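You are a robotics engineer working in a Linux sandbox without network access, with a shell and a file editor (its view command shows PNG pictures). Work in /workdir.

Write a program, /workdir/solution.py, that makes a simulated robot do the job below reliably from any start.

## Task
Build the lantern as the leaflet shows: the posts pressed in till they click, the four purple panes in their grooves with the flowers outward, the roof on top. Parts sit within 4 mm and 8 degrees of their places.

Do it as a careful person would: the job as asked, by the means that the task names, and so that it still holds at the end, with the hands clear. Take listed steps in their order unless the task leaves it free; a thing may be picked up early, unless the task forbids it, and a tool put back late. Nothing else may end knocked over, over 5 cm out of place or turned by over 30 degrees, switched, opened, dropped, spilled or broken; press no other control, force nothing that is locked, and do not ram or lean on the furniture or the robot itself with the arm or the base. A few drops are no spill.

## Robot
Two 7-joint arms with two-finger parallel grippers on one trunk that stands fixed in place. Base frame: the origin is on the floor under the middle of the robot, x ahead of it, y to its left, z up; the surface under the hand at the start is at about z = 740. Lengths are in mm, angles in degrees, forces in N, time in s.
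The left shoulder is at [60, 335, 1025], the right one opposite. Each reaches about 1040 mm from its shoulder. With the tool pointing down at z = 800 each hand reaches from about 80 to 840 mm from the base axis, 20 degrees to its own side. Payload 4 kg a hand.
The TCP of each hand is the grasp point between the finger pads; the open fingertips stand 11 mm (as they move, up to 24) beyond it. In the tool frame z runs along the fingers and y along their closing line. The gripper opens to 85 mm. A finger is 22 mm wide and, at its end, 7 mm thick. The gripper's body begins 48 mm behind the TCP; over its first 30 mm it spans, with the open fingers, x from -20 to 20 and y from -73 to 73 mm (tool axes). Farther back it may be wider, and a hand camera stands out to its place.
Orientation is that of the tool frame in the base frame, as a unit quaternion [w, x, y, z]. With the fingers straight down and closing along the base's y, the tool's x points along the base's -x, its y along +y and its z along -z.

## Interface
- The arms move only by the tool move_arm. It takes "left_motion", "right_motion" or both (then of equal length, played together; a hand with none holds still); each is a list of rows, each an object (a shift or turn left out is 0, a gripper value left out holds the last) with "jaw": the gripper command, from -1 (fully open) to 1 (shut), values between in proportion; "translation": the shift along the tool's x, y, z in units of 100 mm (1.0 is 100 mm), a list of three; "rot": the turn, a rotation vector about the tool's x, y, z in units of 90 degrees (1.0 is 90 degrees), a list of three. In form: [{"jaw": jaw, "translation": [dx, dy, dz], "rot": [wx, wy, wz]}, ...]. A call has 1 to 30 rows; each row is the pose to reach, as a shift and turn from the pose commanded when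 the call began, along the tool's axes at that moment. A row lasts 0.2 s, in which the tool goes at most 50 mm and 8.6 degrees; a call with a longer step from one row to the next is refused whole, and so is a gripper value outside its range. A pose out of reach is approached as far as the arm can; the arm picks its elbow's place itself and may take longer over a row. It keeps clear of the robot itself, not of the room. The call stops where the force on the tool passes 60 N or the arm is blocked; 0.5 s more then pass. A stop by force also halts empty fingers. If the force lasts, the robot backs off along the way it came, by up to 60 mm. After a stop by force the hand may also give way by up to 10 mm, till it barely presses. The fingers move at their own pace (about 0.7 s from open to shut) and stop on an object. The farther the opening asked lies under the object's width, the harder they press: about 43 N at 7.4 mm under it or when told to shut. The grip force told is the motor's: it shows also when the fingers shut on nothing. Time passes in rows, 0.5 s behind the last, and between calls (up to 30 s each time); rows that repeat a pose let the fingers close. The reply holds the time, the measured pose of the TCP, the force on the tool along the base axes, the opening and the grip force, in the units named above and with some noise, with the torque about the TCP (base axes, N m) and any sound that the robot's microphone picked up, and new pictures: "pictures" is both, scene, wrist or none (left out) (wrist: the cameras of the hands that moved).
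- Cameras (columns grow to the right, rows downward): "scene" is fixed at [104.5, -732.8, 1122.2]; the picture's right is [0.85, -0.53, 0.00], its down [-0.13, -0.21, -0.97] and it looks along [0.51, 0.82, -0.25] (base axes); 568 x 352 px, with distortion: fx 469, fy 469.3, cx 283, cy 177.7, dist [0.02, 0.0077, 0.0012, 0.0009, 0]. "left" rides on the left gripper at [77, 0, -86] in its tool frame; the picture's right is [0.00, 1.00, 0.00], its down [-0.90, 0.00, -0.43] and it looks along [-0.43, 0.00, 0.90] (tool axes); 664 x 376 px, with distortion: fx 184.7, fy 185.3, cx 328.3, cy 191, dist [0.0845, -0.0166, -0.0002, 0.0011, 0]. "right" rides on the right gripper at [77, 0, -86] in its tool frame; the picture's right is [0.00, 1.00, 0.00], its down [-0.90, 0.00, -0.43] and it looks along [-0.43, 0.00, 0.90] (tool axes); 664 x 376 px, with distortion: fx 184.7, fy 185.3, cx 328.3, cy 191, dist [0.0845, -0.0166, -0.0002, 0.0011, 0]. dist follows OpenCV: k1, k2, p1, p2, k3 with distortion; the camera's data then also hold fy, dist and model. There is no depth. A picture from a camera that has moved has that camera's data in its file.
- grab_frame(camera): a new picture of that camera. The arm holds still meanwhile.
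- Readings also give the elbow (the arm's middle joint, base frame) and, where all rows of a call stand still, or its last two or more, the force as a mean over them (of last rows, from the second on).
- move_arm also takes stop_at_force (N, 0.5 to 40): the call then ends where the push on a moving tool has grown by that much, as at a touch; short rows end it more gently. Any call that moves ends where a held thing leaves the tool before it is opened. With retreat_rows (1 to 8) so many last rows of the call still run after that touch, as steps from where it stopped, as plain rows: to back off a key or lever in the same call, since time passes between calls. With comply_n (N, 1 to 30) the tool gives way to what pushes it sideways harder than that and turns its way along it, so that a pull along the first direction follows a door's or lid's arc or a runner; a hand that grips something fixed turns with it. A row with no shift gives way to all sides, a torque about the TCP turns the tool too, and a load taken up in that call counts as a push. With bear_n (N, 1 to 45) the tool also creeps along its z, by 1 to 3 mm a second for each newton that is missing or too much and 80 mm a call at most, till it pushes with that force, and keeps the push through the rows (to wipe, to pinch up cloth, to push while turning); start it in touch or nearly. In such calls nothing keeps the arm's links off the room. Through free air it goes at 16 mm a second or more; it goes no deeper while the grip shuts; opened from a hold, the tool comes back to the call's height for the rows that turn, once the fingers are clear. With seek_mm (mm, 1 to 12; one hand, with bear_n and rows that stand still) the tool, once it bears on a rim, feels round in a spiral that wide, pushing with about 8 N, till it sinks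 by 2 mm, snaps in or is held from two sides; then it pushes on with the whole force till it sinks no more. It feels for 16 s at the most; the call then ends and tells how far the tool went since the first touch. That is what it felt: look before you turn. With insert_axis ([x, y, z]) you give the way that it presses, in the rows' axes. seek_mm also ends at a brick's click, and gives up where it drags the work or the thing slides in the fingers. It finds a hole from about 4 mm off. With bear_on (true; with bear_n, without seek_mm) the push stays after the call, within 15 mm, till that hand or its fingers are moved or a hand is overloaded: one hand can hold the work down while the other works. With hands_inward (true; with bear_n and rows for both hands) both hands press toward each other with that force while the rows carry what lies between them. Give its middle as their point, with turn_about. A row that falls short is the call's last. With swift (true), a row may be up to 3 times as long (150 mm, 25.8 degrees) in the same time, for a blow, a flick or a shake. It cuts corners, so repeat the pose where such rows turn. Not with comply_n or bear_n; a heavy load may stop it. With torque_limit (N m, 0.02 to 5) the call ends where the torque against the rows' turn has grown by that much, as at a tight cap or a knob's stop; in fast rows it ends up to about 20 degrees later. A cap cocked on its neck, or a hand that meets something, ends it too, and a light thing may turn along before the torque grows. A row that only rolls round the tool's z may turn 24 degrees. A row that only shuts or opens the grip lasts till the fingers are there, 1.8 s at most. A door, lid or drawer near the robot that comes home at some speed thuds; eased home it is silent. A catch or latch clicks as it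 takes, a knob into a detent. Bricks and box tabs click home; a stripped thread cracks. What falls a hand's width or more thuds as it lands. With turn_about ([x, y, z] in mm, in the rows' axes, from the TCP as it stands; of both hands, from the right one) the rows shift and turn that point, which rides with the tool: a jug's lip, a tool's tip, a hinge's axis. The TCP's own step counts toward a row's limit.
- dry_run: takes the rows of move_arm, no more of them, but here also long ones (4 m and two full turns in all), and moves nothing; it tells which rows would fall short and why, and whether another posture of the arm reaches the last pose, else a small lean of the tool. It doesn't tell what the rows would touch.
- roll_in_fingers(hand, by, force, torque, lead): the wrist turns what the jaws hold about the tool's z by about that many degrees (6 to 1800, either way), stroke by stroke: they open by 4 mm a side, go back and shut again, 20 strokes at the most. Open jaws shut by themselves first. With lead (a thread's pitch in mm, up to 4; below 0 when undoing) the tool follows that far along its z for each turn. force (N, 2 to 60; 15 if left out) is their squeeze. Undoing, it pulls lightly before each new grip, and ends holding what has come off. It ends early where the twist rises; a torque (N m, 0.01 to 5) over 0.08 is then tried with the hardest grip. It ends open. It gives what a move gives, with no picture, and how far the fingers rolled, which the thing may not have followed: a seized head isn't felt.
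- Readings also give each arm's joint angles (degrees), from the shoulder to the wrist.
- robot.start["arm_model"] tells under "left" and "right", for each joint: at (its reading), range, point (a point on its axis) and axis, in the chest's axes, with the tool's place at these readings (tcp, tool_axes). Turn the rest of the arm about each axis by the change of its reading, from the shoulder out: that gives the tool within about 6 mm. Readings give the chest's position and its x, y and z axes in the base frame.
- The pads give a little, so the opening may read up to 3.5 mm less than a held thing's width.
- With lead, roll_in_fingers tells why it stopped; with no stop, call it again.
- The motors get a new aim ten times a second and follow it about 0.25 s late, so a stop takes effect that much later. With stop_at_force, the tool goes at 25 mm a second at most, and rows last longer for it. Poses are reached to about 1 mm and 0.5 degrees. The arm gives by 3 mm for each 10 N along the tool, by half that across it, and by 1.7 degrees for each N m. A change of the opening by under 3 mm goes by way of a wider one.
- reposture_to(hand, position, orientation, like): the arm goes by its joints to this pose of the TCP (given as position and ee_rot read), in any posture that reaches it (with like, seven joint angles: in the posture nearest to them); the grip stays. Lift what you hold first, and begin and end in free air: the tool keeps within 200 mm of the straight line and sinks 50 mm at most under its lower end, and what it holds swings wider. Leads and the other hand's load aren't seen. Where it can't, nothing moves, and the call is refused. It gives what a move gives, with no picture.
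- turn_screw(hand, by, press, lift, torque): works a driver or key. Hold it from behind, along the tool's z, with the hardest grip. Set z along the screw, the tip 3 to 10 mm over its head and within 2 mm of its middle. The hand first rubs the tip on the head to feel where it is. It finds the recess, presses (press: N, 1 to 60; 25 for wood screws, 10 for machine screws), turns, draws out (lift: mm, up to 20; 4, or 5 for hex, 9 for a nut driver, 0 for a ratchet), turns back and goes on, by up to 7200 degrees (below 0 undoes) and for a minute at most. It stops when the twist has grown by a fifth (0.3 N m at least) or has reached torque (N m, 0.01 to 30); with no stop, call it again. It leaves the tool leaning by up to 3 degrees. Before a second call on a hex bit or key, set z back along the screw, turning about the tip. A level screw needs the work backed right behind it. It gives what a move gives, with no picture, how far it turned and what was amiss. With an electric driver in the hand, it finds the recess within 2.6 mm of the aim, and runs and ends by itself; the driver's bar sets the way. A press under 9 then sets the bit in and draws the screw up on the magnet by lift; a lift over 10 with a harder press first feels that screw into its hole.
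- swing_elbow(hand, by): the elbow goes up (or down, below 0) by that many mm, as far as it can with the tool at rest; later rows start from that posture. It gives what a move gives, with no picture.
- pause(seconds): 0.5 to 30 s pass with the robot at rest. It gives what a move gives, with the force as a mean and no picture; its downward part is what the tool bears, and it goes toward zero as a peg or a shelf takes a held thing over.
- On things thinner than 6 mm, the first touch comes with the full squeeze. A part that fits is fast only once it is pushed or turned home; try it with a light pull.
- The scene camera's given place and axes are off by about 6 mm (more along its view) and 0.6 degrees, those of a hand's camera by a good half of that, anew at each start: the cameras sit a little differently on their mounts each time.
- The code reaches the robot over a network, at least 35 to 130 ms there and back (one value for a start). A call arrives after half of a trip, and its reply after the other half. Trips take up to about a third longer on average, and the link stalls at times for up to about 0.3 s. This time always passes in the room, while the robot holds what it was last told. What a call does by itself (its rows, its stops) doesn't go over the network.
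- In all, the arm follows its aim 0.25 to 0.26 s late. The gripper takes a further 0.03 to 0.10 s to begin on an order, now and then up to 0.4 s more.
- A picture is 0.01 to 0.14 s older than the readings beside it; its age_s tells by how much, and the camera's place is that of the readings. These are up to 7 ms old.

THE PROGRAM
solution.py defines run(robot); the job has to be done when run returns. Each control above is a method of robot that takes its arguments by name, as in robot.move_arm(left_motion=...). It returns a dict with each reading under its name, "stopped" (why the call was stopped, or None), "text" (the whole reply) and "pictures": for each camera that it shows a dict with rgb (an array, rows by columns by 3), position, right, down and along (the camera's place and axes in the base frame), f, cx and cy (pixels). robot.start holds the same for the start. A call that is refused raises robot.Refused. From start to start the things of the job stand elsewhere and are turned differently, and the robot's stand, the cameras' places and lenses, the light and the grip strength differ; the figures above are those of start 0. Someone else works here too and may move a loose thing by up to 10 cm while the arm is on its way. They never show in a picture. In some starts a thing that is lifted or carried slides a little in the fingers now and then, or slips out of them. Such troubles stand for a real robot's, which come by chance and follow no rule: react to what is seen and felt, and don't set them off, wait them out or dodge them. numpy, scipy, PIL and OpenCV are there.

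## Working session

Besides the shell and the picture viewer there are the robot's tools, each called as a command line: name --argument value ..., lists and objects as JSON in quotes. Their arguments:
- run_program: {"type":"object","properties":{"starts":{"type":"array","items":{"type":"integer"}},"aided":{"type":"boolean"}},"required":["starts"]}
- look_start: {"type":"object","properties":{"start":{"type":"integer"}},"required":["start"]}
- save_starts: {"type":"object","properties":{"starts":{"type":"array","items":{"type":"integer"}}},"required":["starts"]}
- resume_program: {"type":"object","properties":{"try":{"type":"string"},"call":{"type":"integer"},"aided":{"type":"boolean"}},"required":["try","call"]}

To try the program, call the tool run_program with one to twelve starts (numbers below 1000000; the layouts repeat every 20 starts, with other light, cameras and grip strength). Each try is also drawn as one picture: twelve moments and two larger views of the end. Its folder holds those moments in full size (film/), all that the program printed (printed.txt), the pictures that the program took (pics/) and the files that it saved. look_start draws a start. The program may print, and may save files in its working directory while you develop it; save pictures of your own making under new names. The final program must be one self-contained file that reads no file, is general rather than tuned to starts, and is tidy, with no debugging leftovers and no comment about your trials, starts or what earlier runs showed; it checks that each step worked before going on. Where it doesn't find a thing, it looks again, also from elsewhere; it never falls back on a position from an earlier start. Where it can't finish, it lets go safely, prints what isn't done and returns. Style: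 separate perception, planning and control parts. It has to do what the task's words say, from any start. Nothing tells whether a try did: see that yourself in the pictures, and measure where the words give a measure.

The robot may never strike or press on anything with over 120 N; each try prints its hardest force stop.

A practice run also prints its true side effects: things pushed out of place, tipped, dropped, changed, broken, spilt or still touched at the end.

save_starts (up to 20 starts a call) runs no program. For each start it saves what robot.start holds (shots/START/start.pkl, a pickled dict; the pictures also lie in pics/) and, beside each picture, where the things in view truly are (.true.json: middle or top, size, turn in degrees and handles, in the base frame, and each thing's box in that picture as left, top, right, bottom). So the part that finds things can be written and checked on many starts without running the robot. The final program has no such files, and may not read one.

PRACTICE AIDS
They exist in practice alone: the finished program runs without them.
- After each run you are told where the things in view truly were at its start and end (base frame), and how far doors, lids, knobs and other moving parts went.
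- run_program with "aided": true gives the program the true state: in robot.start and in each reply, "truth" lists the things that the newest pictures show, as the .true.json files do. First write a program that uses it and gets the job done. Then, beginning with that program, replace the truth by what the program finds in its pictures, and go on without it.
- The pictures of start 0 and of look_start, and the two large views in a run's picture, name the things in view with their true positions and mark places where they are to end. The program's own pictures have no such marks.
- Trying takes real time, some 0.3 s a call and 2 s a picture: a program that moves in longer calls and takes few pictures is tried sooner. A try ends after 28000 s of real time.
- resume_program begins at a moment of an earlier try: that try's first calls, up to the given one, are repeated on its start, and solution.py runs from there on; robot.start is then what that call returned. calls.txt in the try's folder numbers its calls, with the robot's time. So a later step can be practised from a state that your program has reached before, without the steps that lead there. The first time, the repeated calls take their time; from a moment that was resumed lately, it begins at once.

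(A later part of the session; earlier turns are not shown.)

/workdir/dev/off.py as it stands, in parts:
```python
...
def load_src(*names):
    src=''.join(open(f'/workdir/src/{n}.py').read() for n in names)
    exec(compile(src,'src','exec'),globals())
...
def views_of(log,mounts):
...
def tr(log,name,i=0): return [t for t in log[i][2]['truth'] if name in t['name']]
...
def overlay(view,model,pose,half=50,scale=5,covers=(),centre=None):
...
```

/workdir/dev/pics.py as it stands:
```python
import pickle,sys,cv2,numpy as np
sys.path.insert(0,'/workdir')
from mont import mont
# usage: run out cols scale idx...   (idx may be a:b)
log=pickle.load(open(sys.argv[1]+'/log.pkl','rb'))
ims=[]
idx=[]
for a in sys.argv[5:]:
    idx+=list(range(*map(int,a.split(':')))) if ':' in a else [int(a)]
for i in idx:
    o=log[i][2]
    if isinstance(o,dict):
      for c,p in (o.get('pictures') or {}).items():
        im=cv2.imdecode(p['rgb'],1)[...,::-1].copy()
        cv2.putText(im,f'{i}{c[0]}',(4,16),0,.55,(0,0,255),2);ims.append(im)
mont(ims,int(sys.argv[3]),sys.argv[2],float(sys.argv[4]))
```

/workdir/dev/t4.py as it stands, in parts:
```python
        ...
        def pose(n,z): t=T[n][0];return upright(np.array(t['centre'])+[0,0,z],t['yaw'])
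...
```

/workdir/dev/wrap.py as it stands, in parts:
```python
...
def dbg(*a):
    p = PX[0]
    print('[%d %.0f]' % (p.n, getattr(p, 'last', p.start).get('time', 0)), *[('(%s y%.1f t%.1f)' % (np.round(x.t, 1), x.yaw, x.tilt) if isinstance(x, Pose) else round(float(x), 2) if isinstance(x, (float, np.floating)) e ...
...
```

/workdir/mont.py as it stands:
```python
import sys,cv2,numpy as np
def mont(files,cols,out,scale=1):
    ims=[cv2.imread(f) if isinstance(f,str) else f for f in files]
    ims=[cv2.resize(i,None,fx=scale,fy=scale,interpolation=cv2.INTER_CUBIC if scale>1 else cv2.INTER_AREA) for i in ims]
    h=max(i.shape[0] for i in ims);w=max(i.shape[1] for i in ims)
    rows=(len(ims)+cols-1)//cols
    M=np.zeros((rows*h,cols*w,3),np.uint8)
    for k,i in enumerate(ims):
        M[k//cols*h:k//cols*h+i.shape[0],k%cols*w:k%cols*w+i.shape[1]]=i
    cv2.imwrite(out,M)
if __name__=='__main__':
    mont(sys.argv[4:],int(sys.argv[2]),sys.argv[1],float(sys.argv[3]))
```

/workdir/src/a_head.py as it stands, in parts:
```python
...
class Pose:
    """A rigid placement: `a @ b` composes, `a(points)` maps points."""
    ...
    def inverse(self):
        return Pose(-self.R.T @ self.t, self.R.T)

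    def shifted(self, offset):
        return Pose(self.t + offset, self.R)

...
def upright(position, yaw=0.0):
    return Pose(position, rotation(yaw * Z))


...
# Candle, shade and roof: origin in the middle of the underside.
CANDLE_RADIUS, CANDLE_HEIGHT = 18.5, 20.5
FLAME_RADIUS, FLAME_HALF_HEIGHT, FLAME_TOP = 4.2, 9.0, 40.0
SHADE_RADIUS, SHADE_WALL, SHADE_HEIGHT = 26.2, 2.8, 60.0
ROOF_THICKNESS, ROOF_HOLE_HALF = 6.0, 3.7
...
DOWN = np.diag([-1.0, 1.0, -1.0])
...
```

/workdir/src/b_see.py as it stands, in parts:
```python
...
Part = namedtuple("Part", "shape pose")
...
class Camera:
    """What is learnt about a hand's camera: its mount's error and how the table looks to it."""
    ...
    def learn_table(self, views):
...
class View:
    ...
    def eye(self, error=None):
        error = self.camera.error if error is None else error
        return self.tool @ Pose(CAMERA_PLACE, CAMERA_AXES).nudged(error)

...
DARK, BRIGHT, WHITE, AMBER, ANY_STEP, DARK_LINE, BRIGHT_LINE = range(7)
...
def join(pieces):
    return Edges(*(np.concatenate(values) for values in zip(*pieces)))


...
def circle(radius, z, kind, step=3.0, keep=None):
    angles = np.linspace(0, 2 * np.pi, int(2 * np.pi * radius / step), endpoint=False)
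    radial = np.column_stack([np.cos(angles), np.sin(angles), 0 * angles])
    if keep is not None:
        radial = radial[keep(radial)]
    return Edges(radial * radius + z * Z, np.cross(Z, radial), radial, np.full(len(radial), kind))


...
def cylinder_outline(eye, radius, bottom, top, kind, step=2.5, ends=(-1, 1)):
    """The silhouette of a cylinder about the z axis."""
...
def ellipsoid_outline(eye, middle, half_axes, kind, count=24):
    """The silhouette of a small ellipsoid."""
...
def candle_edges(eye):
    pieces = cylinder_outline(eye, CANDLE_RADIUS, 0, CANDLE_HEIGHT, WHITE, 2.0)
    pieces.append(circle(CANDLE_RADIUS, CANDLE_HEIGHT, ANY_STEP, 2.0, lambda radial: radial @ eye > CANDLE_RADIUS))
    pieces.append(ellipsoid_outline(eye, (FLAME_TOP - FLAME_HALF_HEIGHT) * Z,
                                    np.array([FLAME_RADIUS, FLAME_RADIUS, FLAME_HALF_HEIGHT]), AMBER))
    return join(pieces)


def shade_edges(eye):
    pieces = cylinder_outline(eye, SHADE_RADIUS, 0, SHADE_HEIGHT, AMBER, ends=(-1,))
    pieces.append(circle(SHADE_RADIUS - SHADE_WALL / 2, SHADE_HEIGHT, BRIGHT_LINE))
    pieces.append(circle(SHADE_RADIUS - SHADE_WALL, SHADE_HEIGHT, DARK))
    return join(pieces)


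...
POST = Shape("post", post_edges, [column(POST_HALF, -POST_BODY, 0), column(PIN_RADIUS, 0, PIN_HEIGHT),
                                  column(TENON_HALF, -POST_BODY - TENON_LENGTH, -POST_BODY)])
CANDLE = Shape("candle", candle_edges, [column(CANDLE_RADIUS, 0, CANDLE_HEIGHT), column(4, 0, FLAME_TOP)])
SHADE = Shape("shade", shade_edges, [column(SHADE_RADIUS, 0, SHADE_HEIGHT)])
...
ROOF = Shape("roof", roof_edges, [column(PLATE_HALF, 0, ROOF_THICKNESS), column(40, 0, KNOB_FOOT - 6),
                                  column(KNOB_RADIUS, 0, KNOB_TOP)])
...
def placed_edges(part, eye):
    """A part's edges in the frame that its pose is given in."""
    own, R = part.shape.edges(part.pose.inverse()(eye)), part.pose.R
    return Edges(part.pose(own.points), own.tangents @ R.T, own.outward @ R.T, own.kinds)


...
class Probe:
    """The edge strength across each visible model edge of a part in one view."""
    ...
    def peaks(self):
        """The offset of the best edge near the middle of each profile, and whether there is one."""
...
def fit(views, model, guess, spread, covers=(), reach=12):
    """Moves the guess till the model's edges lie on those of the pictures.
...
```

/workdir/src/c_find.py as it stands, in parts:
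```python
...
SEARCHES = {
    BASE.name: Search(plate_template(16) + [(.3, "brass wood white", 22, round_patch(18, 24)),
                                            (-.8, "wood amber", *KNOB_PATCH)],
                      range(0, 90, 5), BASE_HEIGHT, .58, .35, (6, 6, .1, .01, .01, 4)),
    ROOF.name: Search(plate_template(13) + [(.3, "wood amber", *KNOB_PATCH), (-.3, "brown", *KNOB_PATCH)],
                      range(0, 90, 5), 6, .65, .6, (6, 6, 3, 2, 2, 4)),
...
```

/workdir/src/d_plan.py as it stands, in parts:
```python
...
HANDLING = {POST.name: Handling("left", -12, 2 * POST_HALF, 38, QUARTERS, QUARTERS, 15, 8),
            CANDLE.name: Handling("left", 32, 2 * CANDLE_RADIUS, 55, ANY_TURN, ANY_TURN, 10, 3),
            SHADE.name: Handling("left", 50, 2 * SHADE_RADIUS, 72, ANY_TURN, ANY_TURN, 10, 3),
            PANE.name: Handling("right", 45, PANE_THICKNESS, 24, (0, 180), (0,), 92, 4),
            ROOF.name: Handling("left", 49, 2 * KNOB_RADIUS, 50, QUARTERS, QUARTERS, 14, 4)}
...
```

```bash
cd /workdir; python3 - <<'E'
import pickle,numpy as np
log=pickle.load(open('runs/010_start45/log.pkl','rb'))
for i in range(25,32):
    m,kw,o=log[i]
    print(i,m,len(kw.get('left_motion',[])),o['time'],o['left_position'],o['left_width'],o['left_gripper_force'],o['left_force'],o['stopped'],o.get('heard'),[ (t['centre'],t['tilt']) for t in o.get('truth') or [] if 'grooved' in t['name'] and t['centre'][1]<100])
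log=pickle.load(open('runs/010_start41/log.pkl','rb'))
for i in range(120,131):
    m,kw,o=log[i]
    print(i,m,len(kw.get('right_motion',[])),o['time'],o['right_position'],o['right_joint angles'],o['stopped'])
print(log[128][2]['text'][:600])
E
python3 dev/pics.py runs/010_start45 v/a.png 2 1 26:36; sed -n '/confirm shade/,$p' runs/010_start40/dbg.txt | head -14 | cut -c1-170;  sed -n '/confirm pane/,$p' runs/010_start42/dbg.txt | head -32 | cut -c1-170
```

```text
25 move_arm 3 89.5 [470.0, 215.9, 872.8] 18.1 34.8 [-0.2, -0.7, -0.4] None None []
26 move_arm 6 91.2 [470.1, 215.5, 897.0] 18.1 34.5 [0.0, -0.6, -0.3] None None []
27 move_arm 15 95.0 [568.6, -75.6, 1032.0] 18.1 34.6 [-0.6, 0.5, -0.8] None None [([568.0, -76.0, 981.0], 0)]
28 move_arm 2 96.0 [568.6, -75.4, 1030.3] 18.1 35.4 [-0.2, -1.0, -0.8] None None [([568.0, -76.0, 979.0], 0)]
29 move_arm 28 100.0 [589.5, -92.2, 957.5] 0.0 27.0 [-0.4, 0.4, 0.0] stopped in row 17 (left hand): the held thing left the tool; the commanded pose is now the measured one thud [([575.0, -93.0, 829.0], 0)]
30 move_arm 14 103.5 [330.4, 281.6, 1085.3] 0.0 27.3 [-0.8, -0.2, -0.1] None None [([575.0, -93.0, 829.0], 0)]
31 move_arm 8 105.8 [430.8, 469.4, 1083.7] 0.0 27.2 [-0.1, -0.1, -0.3] None None [([575.0, -93.0, 829.0], 0)]
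120 move_arm 0 307.8 [339.6, -469.5, 1090.5] [95.4, -49.7, 57.1, 99.5, 42.2, 107.5, 70.0] None
121 move_arm 0 311.7 [339.6, -469.4, 1090.5] [95.4, -49.7, 57.2, 99.5, 42.2, 107.5, 70.0] None
122 move_arm 10 314.4 [271.2, -210.7, 932.3] [122.2, -15.5, 81.6, 131.6, 19.6, 52.5, 28.6] None
123 move_arm 3 315.8 [326.0, -216.7, 933.4] [134.8, -20.0, 98.6, 124.8, 24.6, 54.8, 31.3] None
124 move_arm 8 318.1 [328.2, -216.4, 903.5] [142.1, -23.3, 105.9, 127.6, 29.9, 49.8, 26.5] None
125 move_arm 11 320.9 [328.4, -217.3, 856.2] [151.6, -28.6, 116.5, 131.8, 39.9, 41.9, 17.8] None
126 move_arm 3 322.5 [328.8, -216.4, 856.3] [151.4, -28.5, 116.4, 131.9, 39.8, 41.6, 17.7] None
127 move_arm 6 324.3 [327.6, -217.2, 880.3] [146.4, -25.4, 111.2, 130.1, 33.9, 45.3, 23.0] None
128 move_arm 26 329.0 [396.4, -31.0, 1014.2] [175.4, -45.2, 93.4, 88.3, 45.5, 88.9, -105.3] None
129 move_arm 8 329.8 [397.1, -29.9, 1014.3] [175.5, -47.1, 90.9, 88.1, 47.5, 90.7, -107.5] None
130 move_arm 3 331.1 [396.5, -31.1, 1045.2] [175.6, -43.2, 92.4, 84.1, 43.7, 92.8, -103.8] None
time: 329.0
left_position: [337.0, 471.8, 1091.0]
left_ee_rot: [0.0, -0.61, 0.792, 0.0]
left_force: [-0.5, 0.8, 0.1]
left_torque: [-0.02, 0.01, 0.01]
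left_width: 73.0
left_gripper_force: 0.1
left_joint angles: [92.5, 2.6, 125.9, 99.6, -2.2, 81.9, 138.5]
left_elbow: [76.0, 304.1, 1444.7]
right_position: [396.4, -31.0, 1014.2]
right_ee_rot: [0.001, 0.979, -0.204, 0.003]
right_force: [-0.6, 0.1, -0.2]
right_torque: [-0.02, -0.04, 0.02]
right_width: 1.1
right_gripper_force: 35.8
right_joint angles: [175.4, -45.2, 93.4, 88.3, 45.5, 88.9, -105.3]
right_elbow: [354.4, -341.8, 1329.1]
right hand out o
[99 254]   confirm shade ([612.1 491.4 748.5] y-0.0 t1.6) 0.9 0.9
[101 260]   confirm shade ([611.1 491.6 747.8] y-0.0 t0.7) 0.82 0.82
[103 264] grip ([610.6 491.2 798.2] y-90.2 t179.8) 52.3 [-0.07  0.04  0.26]
[104 266]    held 0.58 0.67 [-0.08  0.06  0.12  0.01 -0.14 -0.  ] [-0.69  0.08  1.16  0.07 -0.5  -0.  ]
[105 271]   track ([543.5  14.4 758. ] y41.2 t0.0) 0.89 412
[107 278]    held 0.55 0.78 [ 0.13  0.07  0.23 -0.02  0.08 -0.  ] [ 3.87  0.03 -5.16  0.08 -0.24 -0.  ]
[107 278]   track ([543.2  13.9 758. ] y41.2 t0.0) 0.77 297
[108 280]  settled [ 0.4   0.11 10.58]
[109 281]   >> stopped in row 4 (left hand): TOUCH
[109 281]  felt True [ 0.5  -0.09 10.18] [0.5 0.4 0.2]
[111 284]   track ([543.3  14.5 758. ] y41.2 t0.0) 0.93 414
[113 292]    held 0.57 0.75 [ 0.11  0.07  0.23 -0.03  0.05 -0.  ] [ 3.93  0.04 -5.18  0.08 -0.2  -0.  ]
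[113 292]   track ([543.2  14.  758. ] y41.3 t0.0) 0.79 298
[114 293]  settled [ 0.07  0.15 10.  ]
[121 330]   confirm pane ([ 475.4 -330.3  811.1] y96.6 t0.1) 0.98 0.98
[125 338] grip ([ 475.6 -331.1  855.4] y-83.4 t179.7) 1.1 [ 0.09 -0.2   0.06]
[128 348]   track ([556.1  -5.2 758. ] y32.7 t0.0) 0.83 558
[130 353]   track ([556.2  -5.3 758. ] y32.7 t0.0) 0.82 543
[131 354]  settled [-0.42 -0.04 92.15]
[134 363]   >> stopped in row 6 (right hand): TOUCH
[134 363]  felt True [-0.12  0.36  4.35] [-0.9 -0.5  0.1]
[136 367]   track ([556.1  -5.4 758. ] y32.7 t0.0) 0.82 568
[138 372]   track ([556.   -5.2 758. ] y32.7 t0.0) 0.81 541
[139 373]  settled [-0.35 -0.09 91.55]
[142 382]   >> stopped in row 5 (right hand): TOUCH
[142 382]  felt True [-0.45  0.51  4.35] [0.3 0.5 0.3]
[144 386]   track ([556.1  -5.4 758. ] y32.7 t0.0) 0.83 555
[146 390]   track ([556.   -5.3 758. ] y32.7 t0.0) 0.82 542
[147 392]  settled [-0.5   0.15 92.15]
[150 401]   >> stopped in row 5 (right hand): TOUCH
[150 401]  felt True [-0.1   0.35  4.35] [-0.2  0.3  0.1]
[152 405]   track ([554.9  -4.9 758. ] y32.8 t0.0) 0.83 567
[154 409]   track ([554.9  -4.8 758. ] y32.8 t0.0) 0.84 540
[158 413]  settled [-0.87  0.19 91.75]
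[161 422]   >> stopped in row 5 (right hand): TOUCH
[161 422]  felt True [-0.57  0.09  4.35] [0.2 0.  0.5]
[163 427]   track ([554.4  -5.7 758. ] y32.8 t0.0) 0.8 568
[165 431]   track ([554.4  -5.7 758. ] y32.8 t0.0) 0.81 541
[166 432]  settled [ 0.32  0.25 91.85]
[169 441]   >> stopped in row 5 (right hand): TOUCH
[169 441]  felt True [0.32 0.25 4.65] [-0.5 -0.7  0.5]
[171 446]   track ([555.4  -5.2 758. ] y32.8 t0.0) 0.86 556
[173 450]   track ([555.5  -5.2 758. ] y32.9 t0.0) 0.83 540
[174 451]  settled [-0.15  0.4  91.85]
[177 460]   >> stopped in row 5 (right hand): TOUCH
[177 460]  felt True [0.25 0.6  4.45] [0.7 0.3 0.4]
```

View /workdir/v/a.png

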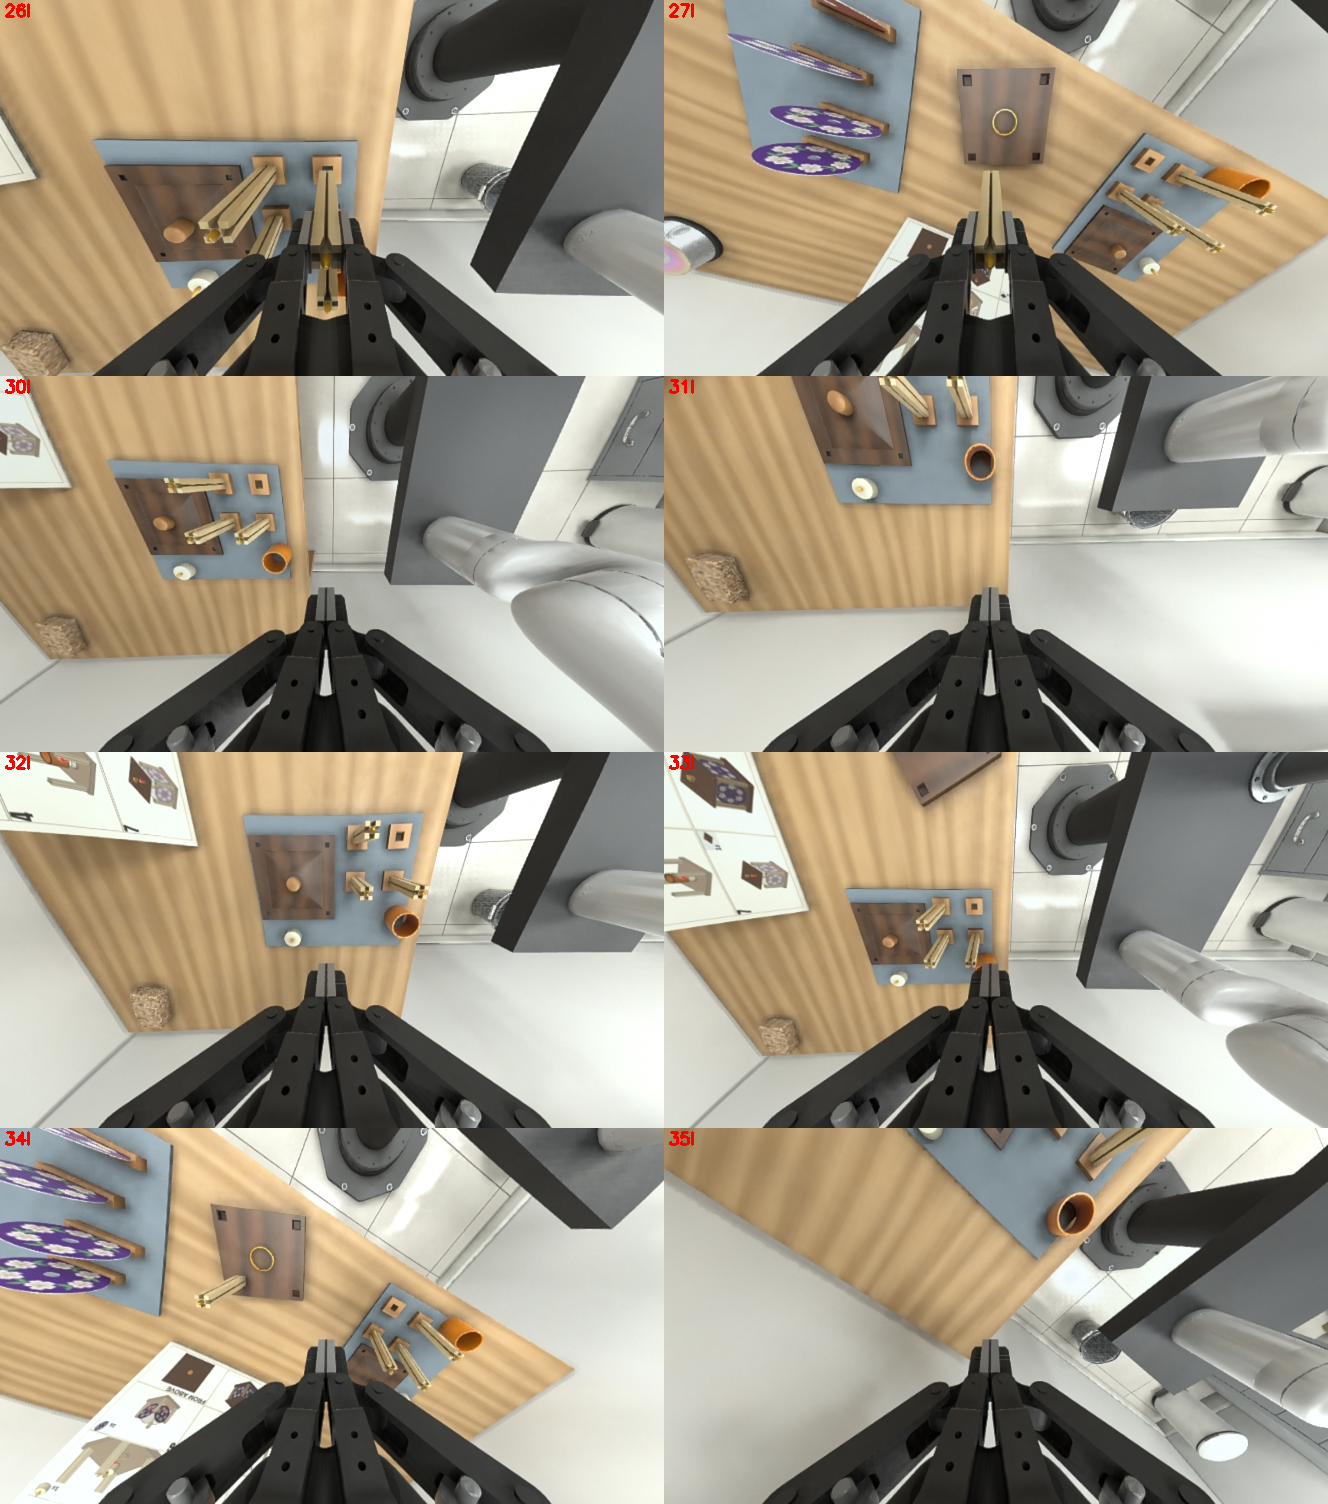

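```bash
cd /workdir; cat > dev/slip.py <<'E'
import pickle,sys,numpy as np,glob
from scipy.spatial.transform import Rotation as Ro
np.set_printoptions(precision=1,suppress=True,linewidth=200)
for run in sorted(sum((glob.glob('/workdir/runs/'+a) for a in sys.argv[1:]),[])):
    log=pickle.load(open(run+'/log.pkl','rb'));ref={};ev=[]
    for i,(m,kw,o) in enumerate(log):
        if not isinstance(o,dict) or 'left_position' not in o: continue
        if 'left the tool' in str(o.get('stopped')): ev.append(f'{i} t{o["time"]} OUT {o.get("heard")}')
        for s in ('left','right'):
            if o[s+'_gripper_force']<10 or o[s+'_width']<.4: ref.pop(s,None);continue
            w,x,y,z=o[s+'_ee_rot'];R=Ro.from_quat([x,y,z,w]).as_matrix();p=np.array(o[s+'_position'])
            c=[(R.T@(t['centre']-p),t) for t in o.get('truth') or [] if 'board' not in t['name'] and 'base' not in t['name']]
            W={'grooved post':18,'battery candle':37,'amber shade':52,'purple pane':1,'lantern roof':25}
            c=[q for q in c if abs(W.get(q[1]['name'],-9)-o[s+'_width'])<3 and np.linalg.norm(q[0])<70]
            if not c: continue
            v,t=min(c,key=lambda q:np.linalg.norm(q[0][:2]))
            if s not in ref: ref[s]=(v,t['tilt'],o['time'])
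            elif np.linalg.norm(v-ref[s][0])>2.2 or abs(t['tilt']-ref[s][1])>2.5:
                ev.append(f"{i} t{o['time']} +{o['time']-ref[s][2]:.0f}s {t['name'].split()[-1]} d{v-ref[s][0]} tilt{t['tilt']}");ref[s]=(v,t['tilt'],ref[s][2])
    print(run.split('/')[-1],' | '.join(ev))
E
python3 dev/slip.py '010_*' '007_*'; python3 - <<'E'
import pickle,numpy as np
for s in (41,44):
  log=pickle.load(open(f'/workdir/runs/010_start{s}/log.pkl','rb'))
  for side in ('left','right'):
    last=None;out=[]
    for i,(m,kw,o) in enumerate(log):
        j=np.array(o[side+'_joint angles'][:3])
        if last is None or abs(j-last).max()>28: out.append(f"{i}:{j.round().astype(int).tolist()}");last=j
    print(s,side,' '.join(out).replace(', ',','))
E
```

```text
007_start0 
007_start4 63 t138.3 +6s post d[-0.9 -0.6  1.9] tilt1 | 160 t327.7 +6s pane d[ 3.2 -1.1 -1.1] tilt90 | 176 t360.3 +10s roof d[-0.8  0.1 -0.5] tilt11 | 177 t361.3 +10s roof d[0.9 0.  0.8] tilt4
010_start40 91 t233.7 +5s candle d[-0.2 -0.2  0.1] tilt4 | 286 t685.1 +5s roof d[0.1 0.4 2.9] tilt1
010_start41 88 t236.9 +7s candle d[0.2 0.4 0.1] tilt8 | 91 t245.8 +16s candle d[-0.4 -0.1  0.3] tilt2
010_start42 64 t187.2 +2s post d[-0.5  0.4  6.7] tilt0 | 127 t346.1 +8s pane d[-0.9 -0.7  5.3] tilt90
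010_start43 99 t253.8 +5s candle d[ 0.1 -0.4  0. ] tilt6
010_start44 97 t251.8 +6s candle d[-0.3  0.2 -0.1] tilt5
010_start45 29 t100.0 OUT thud
41 left 0:[4,32,-30] 1:[-27,0,0] 5:[-3,33,-9] 9:[44,18,0] 11:[94,-48,59] 24:[128,-40,93] 27:[68,36,53] 36:[64,14,84] 42:[95,37,73] 51:[65,36,87] 63:[73,35,58] 73:[115,26,91] 82:[43,43,97] 88:[88,36,68] 96:[32,39,77] 103:[89,35,69] 121:[92,2,126]
41 right 0:[-25,38,-55] 2:[-28,0,-1] 14:[-4,33,-9] 17:[25,20,-25] 19:[74,18,26] 20:[96,-50,57] 122:[122,-16,82] 125:[152,-29,116] 132:[175,-46,88]
44 left 0:[13,36,-27] 1:[-28,0,-2] 5:[-4,33,-10] 9:[38,34,0] 11:[34,-2,60] 21:[52,28,42] 30:[50,60,32] 38:[42,24,38] 51:[44,52,32] 90:[12,32,38] 97:[53,44,30] 120:[23,-2,49] 191:[14,55,38] 197:[84,21,42] 198:[56,44,38] 208:[33,-3,58]
44 right 0:[28,21,54] 2:[-14,0,13] 14:[2,33,3] 18:[39,29,9] 20:[55,-6,77] 121:[66,42,89] 128:[45,42,41] 163:[32,28,8] 189:[66,26,28] 190:[37,-3,62]
```

```bash
cd /workdir; cat >> dev/off.py <<'E'
ALL=('a_head','b_see','c_find','c2_scene','d_plan')
def job_run(run):
    run=glob.glob('/workdir/runs/'+run)[0];log=pickle.load(open(run+'/log.pkl','rb'));txt=open(run+'/dbg.txt').read()
    M={'left':Camera(),'right':Camera()};V=views_of(log,M)
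    for k in M:
        m=re.search(r'calibrated '+k+r' \(.*?\) \[(.*?)\]',txt)
        if m: M[k].error=np.array(m.group(1).split(),float);M[k].learn_table([v for v in V.values() if v.side==k][:5])
    return log,V,txt
def calls(txt,pat): return [int(m.group(1)) for m in re.finditer(r'^\[(\d+) \d+\] +'+pat,txt,re.M)]
E
cat > dev/t10.py <<'E'
exec(open('/workdir/dev/off.py').read())
load_src(*ALL);dbg=lambda *a:None
ims=[]
for s in (40,43,44):
    log,V,txt=job_run(f'010_start{s}')
    for shape,n,dz,half in ((CANDLE,'battery candle',20,55),(SHADE,'amber shade',30,70)):
        t=tr(log,n)[0];c=upright(np.add(t['centre'],[0,0,-dz]))
        i=calls(txt,'confirm '+shape.name)[-1];v=V[i]
        ims.append(cv2.resize(overlay(v,shape.edges,c,half-15,4),(380,380)))
        j=[k for k in calls(txt,'held') if k>i][1];v=V[j];t=tr(log,n,j)[0]
        held=Pose([0,0,HANDLING[shape.name].grip],DOWN)
        ims.append(cv2.resize(overlay(v,shape.edges,v.tool@held,half,4),(380,380)))
mont(ims,4,'v/a.png')
E
python3 dev/t10.py
```

```text
(no output)
```

View /workdir/v/a.png

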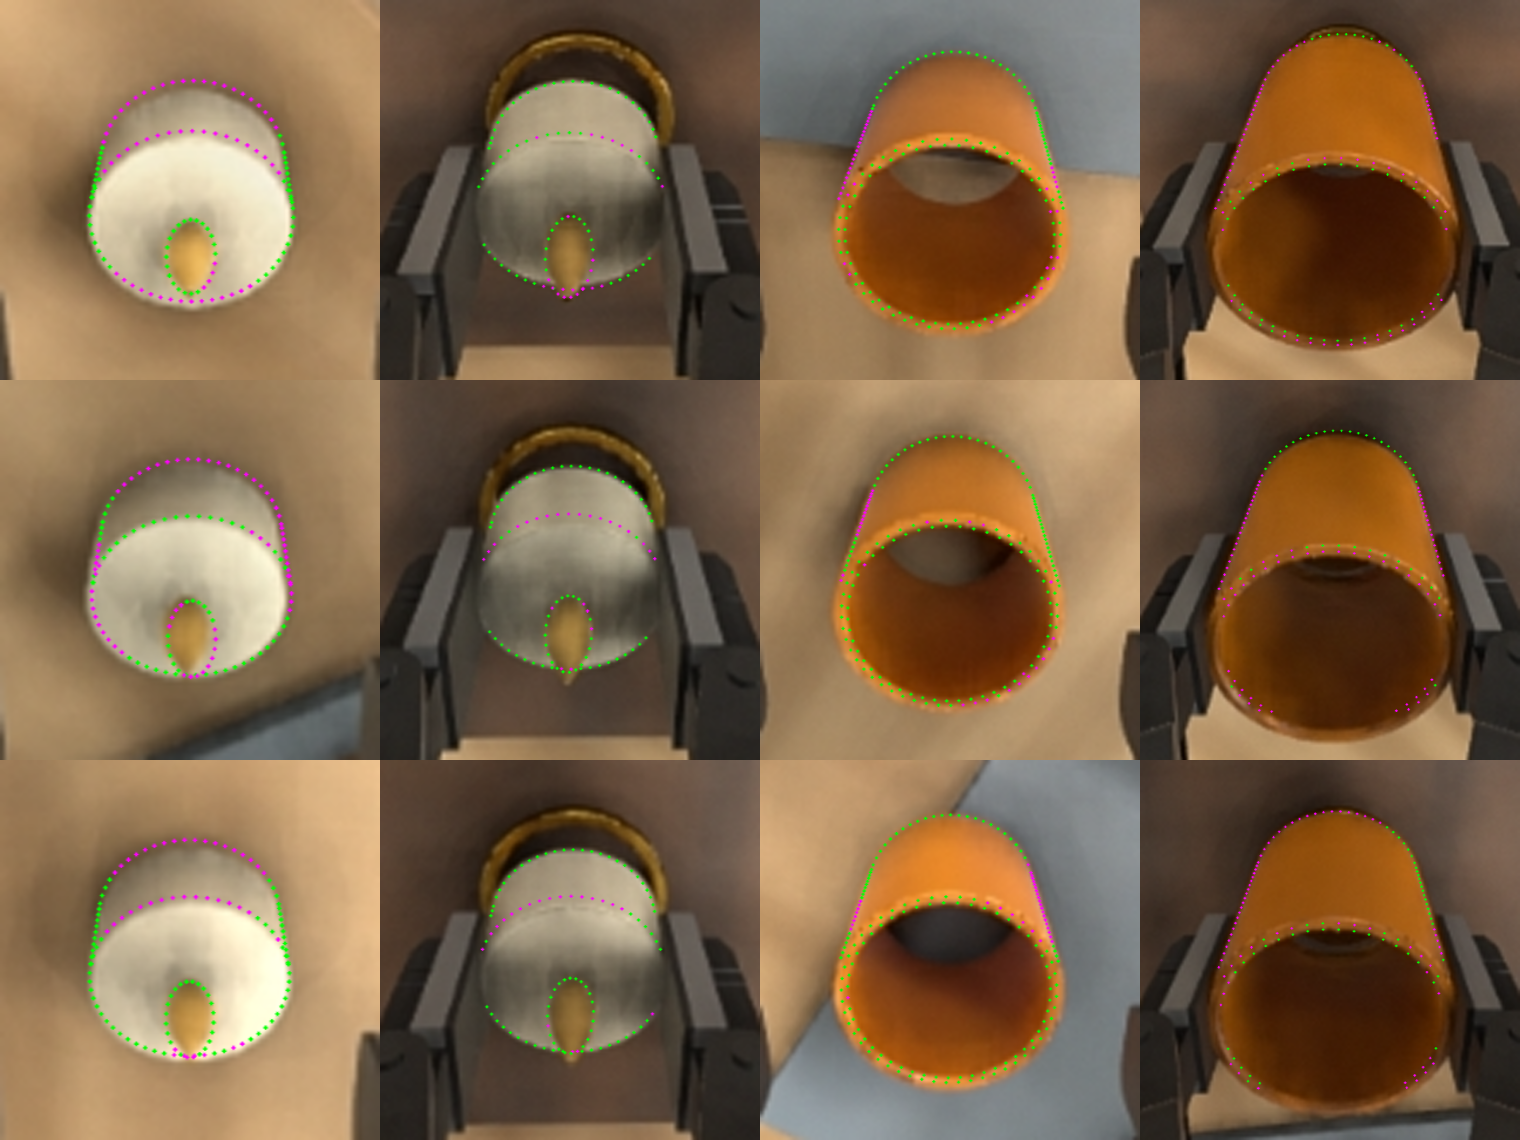

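```bash
cd /workdir; cat > dev/t11.py <<'E'
exec(open('/workdir/dev/off.py').read())
load_src(*ALL);dbg=lambda *a:None
np.set_printoptions(precision=2,suppress=True,linewidth=200)
D={'candle':[],'shade':[]}
for s in (40,41,42,43,44):
    log,V,txt=job_run(f'010_start{s}')
    for shape,n,dz in ((CANDLE,'battery candle',20),(SHADE,'amber shade',30)):
        t=tr(log,n)[0];c=upright(np.add(t['centre'],[0,0,-dz]));I=calls(txt,'confirm '+shape.name)
        for i in I[:2]: D[shape.name].append(('far' if i==I[0] else 'near',V[i],c))
        j=[k for k in calls(txt,'held') if k>I[1]][0]
        g=log[j-1][2]['left_position'][2]-c.t[2]
        if V[j].tool.tilt>178.5: D[shape.name].append(('held',V[j],V[j].tool@Pose([0,0,g],DOWN)))
def pieces(name,eye):
    if name=='candle':
        p=cylinder_outline(eye,CANDLE_RADIUS,0,CANDLE_HEIGHT,WHITE,2.0)
        return {'bot':p[0],'top':p[1],'side':join(p[2:]),'neartop':circle(CANDLE_RADIUS,CANDLE_HEIGHT,ANY_STEP,2.0,lambda r:r@eye>CANDLE_RADIUS),'flame':ellipsoid_outline(eye,(FLAME_TOP-FLAME_HALF_HEIGHT)*Z,np.array([FLAME_RADIUS,FLAME_RADIUS,FLAME_HALF_HEIGHT]),AMBER)}
    p=cylinder_outline(eye,SHADE_RADIUS,0,SHADE_HEIGHT,AMBER)
    return {'bot':p[0],'top':p[1],'side':join(p[2:]),'innerN':circle(SHADE_RADIUS-SHADE_WALL,SHADE_HEIGHT,DARK,keep=lambda r:r@eye>0),'innerF':circle(SHADE_RADIUS-SHADE_WALL,SHADE_HEIGHT,DARK,keep=lambda r:r@eye<0),'line':circle(SHADE_RADIUS-SHADE_WALL/2,SHADE_HEIGHT,BRIGHT_LINE)}
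for name in D:
    for kind in ('far','near','held'):
        out={}
        for k,v,c in D[name]:
            if k!=kind: continue
            for key in pieces(name,np.array([70,0,200.])):
                p=Probe(v,lambda e:pieces(name,e)[key],c,3,())
                if len(p.points)<3: continue
                o,f=p.peaks();mm=np.linalg.norm(v.eye().t-c(p.points).mean(0))/185
                out.setdefault(key,[]).append((np.mean(o[f])*mm if f.any() else np.nan,f.mean()))
        print(name,kind,' '.join(f'{k}:{np.nanmean(np.array(x)[:,0]):.2f}±{np.nanstd(np.array(x)[:,0]):.2f}({np.mean(np.array(x)[:,1]):.1f})' for k,x in out.items()))
E
python3 dev/t11.py
```

```text
candle far bot:-1.92±0.37(0.8) top:0.05±0.21(1.0) side:-0.49±0.10(1.0) neartop:-0.23±0.26(1.0) flame:-0.56±0.15(1.0)
candle near bot:-1.36±0.25(1.0) top:0.50±0.11(1.0) side:-0.52±0.30(1.0) neartop:-0.82±0.29(1.0) flame:-0.42±0.05(1.0)
candle held bot:-0.38±0.00(0.4) top:0.42±0.00(0.9) side:1.03±0.00(0.5) neartop:-0.45±0.00(0.8) flame:-0.37±0.00(1.0)
shade far bot:-0.04±0.33(1.0) top:-0.02±0.47(1.0) side:-0.26±0.14(1.0) innerN:-0.03±0.34(1.0) innerF:0.04±0.22(1.0) line:0.24±0.09(1.0)
shade near bot:-0.24±0.26(1.0) top:0.10±0.13(1.0) side:-0.55±0.33(1.0) innerN:-0.02±0.23(1.0) innerF:0.16±0.12(1.0) line:0.19±0.15(1.0)
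shade held bot:-0.58±0.16(1.0) top:0.35±0.11(1.0) side:-0.53±0.23(1.0) innerN:-0.16±0.15(0.9) innerF:0.32±0.32(1.0) line:0.24±0.05(0.7)
```

```bash
cd /workdir; python3 - <<'E'
p='src/a_head.py';s=open(p).read()
s=s.replace("CANDLE_RADIUS, CANDLE_HEIGHT = 18.5, 20.5","CANDLE_RADIUS, CANDLE_FOOT, CANDLE_HEIGHT = 18.2, 2.0, 21.7")
s=s.replace("4.2, 9.0, 40.0","3.8, 8.6, 39.6")
s=s.replace("SHADE_RADIUS, SHADE_WALL, SHADE_HEIGHT = 26.2, 2.8, 60.0","SHADE_RADIUS, SHADE_RIM, SHADE_BORE, SHADE_HEIGHT = 25.8, 25.0, 23.5, 60.0")
open(p,'w').write(s)
p='src/b_see.py';s=open(p).read()
s=s.replace("cylinder_outline(eye, CANDLE_RADIUS, 0, CANDLE_HEIGHT, WHITE, 2.0)","cylinder_outline(eye, CANDLE_RADIUS, CANDLE_FOOT, CANDLE_HEIGHT, WHITE, 2.0)")
s=s.replace("SHADE_RADIUS - SHADE_WALL / 2","SHADE_RIM").replace("SHADE_RADIUS - SHADE_WALL","SHADE_BORE")
open(p,'w').write(s)
E
cat > dev/t12.py <<'E'
exec(open('/workdir/dev/off.py').read())
load_src(*ALL);dbg=lambda *a:None
np.set_printoptions(precision=1,suppress=True,linewidth=200)
N={'post':(POST,'grooved post',-63.5),'candle':(CANDLE,'battery candle',20),'shade':(SHADE,'amber shade',30),'roof':(ROOF,'lantern roof',23)}
for s in (40,41,42,43,44):
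    log,V,txt=job_run(f'010_start{s}');out=[]
    for shape,n,dz in (N['candle'],N['shade']):
        t=tr(log,n)[0];c=upright(np.add(t['centre'],[0,0,-dz]));I=calls(txt,'confirm '+shape.name)[:2]
        for vs in ([V[I[0]]],[V[i] for i in I]):
            f=fit(vs,shape.edges,c.shifted([1,-1,1]),np.array(SEARCHES[shape.name].spread)*.7);out.append(f'{shape.name} {f.pose.t-c.t} t{f.pose.tilt:.1f} {f.support:.2f}')
    print(s,' | '.join(out))
    out=[]
    for j in calls(txt,'held')[:14]:
        v=V[j];w=log[j][2]['left_width'];name={18:'post',37:'candle',52:'shade',25:'roof'}[min((18,37,52,25),key=lambda a:abs(a-w))]
        shape,n,dz=N[name];t=min(tr(log,n,j),key=lambda t:np.linalg.norm(t['centre']-v.tool.t))
        tz=v.tool.inverse()(t['centre'])[2]+dz
        held=Part(shape,Pose([0,0,HANDLING[name].grip],DOWN))
        f=fit([v],lambda e:placed_edges(held,e),v.tool,(.4,.1,5,.2,.3 if name=='post' else 1,.2+(name=='roof')))
        r=v.tool.inverse()@f.pose;out.append(f'{name[0]} z{r.t[2]:.1f}/{tz-HANDLING[name].grip:.1f} x{r.t[0]:.1f} {f.support:.2f}')
    print('    ',' | '.join(out))
E
python3 dev/t12.py
```

```text
40 candle [0.8 1.6 0.9] t4.1 0.92 | candle [0.8 0.8 0.2] t1.9 0.96 | shade [ 0.8 -0.1 -0. ] t1.3 0.90 | shade [ 0.   0.1 -0.4] t0.6 0.87
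     p z1.5/0.8 x0.2 0.92 | p z3.5/1.9 x0.1 0.90 | p z-0.1/0.3 x-0.0 0.96 | p z0.7/1.1 x-0.1 0.91 | p z-0.9/0.1 x-0.0 0.85 | p z-0.4/0.3 x-0.0 0.93 | p z-1.7/-0.6 x0.1 0.94 | p z-1.0/-0.2 x0.1 0.96 | c z0.6/-0.4 x0.3 0.86 | c z0.7/0.1 x0.4 0.89 | s z0.8/0.2 x-0.5 0.68 | s z-2.0/0.5 x-0.1 0.79 | s z-2.0/0.2 x-0.1 0.76 | s z-2.0/0.1 x-0.1 0.76
41 candle [-2.2  1.7 -0.4] t6.4 0.87 | candle [-0.2  0.7  0.2] t1.2 0.94 | shade [ 0.8  0.2 -0.2] t1.1 0.85 | shade [ 0.9  0.3 -0.8] t1.1 0.86
     p z-0.2/0.8 x0.0 0.98 | p z0.0/0.1 x0.0 0.95 | p z0.3/0.8 x0.1 0.98 | p z1.5/1.7 x0.1 0.95 | p z2.1/0.3 x0.1 0.92 | p z1.6/0.7 x0.1 0.94 | p z0.6/-0.5 x0.1 0.97 | p z0.7/-0.1 x0.1 0.93 | c z-0.9/-1.2 x-0.1 0.60 | c z-0.8/-0.8 x0.0 0.77 | s z0.5/-0.7 x-0.5 0.61 | s z-2.0/-0.3 x0.2 0.70 | s z1.0/-0.3 x-0.6 0.76
42 candle [-0.8  2.2  0.1] t5.3 0.88 | candle [-0.6 -0.4  0. ] t0.4 0.87 | shade [ 0.2 -0.2  0.3] t1.1 0.91 | shade [-0.5  0.3 -0.2] t0.6 0.92
     p z2.4/-0.7 x0.1 0.80 | p z2.3/-0.9 x0.1 0.92 | p z1.1/0.7 x0.1 0.76 | p z1.5/0.3 x0.1 0.93 | p z5.9/6.9 x0.1 0.84 | p z5.0/6.7 x0.1 0.94 | p z0.2/0.3 x0.0 0.91 | p z0.4/-0.2 x0.0 0.91 | c z0.8/-0.2 x0.2 0.59 | c z0.8/-0.2 x0.2 0.59 | c z0.9/0.2 x0.4 0.86 | s z1.1/0.2 x-0.4 0.71 | s z1.3/0.5 x-0.6 0.68
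43 candle [ 1.8  1.8 -0.2] t8.0 0.92 | candle [ 0.8 -0.4  0.3] t2.3 0.91 | shade [ 0.8 -0.8  0.6] t0.6 0.84 | shade [ 0.6 -0.8  0.9] t0.4 0.86
     p z2.0/-0.0 x0.2 0.89 | p z1.8/-0.1 x0.2 0.99 | p z2.1/0.3 x0.1 0.90 | p z1.9/0.1 x0.1 0.91 | p z0.1/-0.8 x0.1 0.89 | p z-0.3/-0.1 x0.1 0.91 | p z0.8/-0.3 x0.2 0.97 | p z0.9/0.2 x0.2 0.93 | c z-0.4/-0.1 x0.2 0.84 | c z-0.5/-0.1 x0.2 0.86 | c z-0.5/-0.2 x0.2 0.85 | s z-0.6/-0.5 x-0.3 0.65 | s z-0.8/-1.3 x-0.9 0.80 | r z-0.5/1.2 x-0.4 0.98
44 candle [-0.5  2.5 -0.6] t5.9 0.87 | candle [-0.2  0.7  0.2] t1.9 0.96 | shade [ 0.1 -1.2 -0.3] t0.8 0.93 | shade [ 0.2 -0.5 -0.5] t0.6 0.91
     p z0.3/-0.5 x-0.0 0.86 | p z0.6/0.4 x0.0 0.98 | p z1.9/-0.6 x-0.1 0.90 | p z1.6/-0.6 x-0.0 0.94 | p z3.0/-0.6 x0.0 0.89 | p z2.7/-0.7 x0.1 0.95 | p z0.7/0.2 x-0.0 0.91 | p z1.3/0.3 x-0.1 0.76 | c z-0.8/-1.6 x0.4 0.66 | c z-0.7/-1.0 x0.4 0.93 | s z1.0/0.2 x-0.4 0.83 | s z0.7/0.1 x-0.7 0.78 | r z-1.2/-0.1 x-0.8 0.99 | r z-1.1/-0.4 x-0.8 0.85
```

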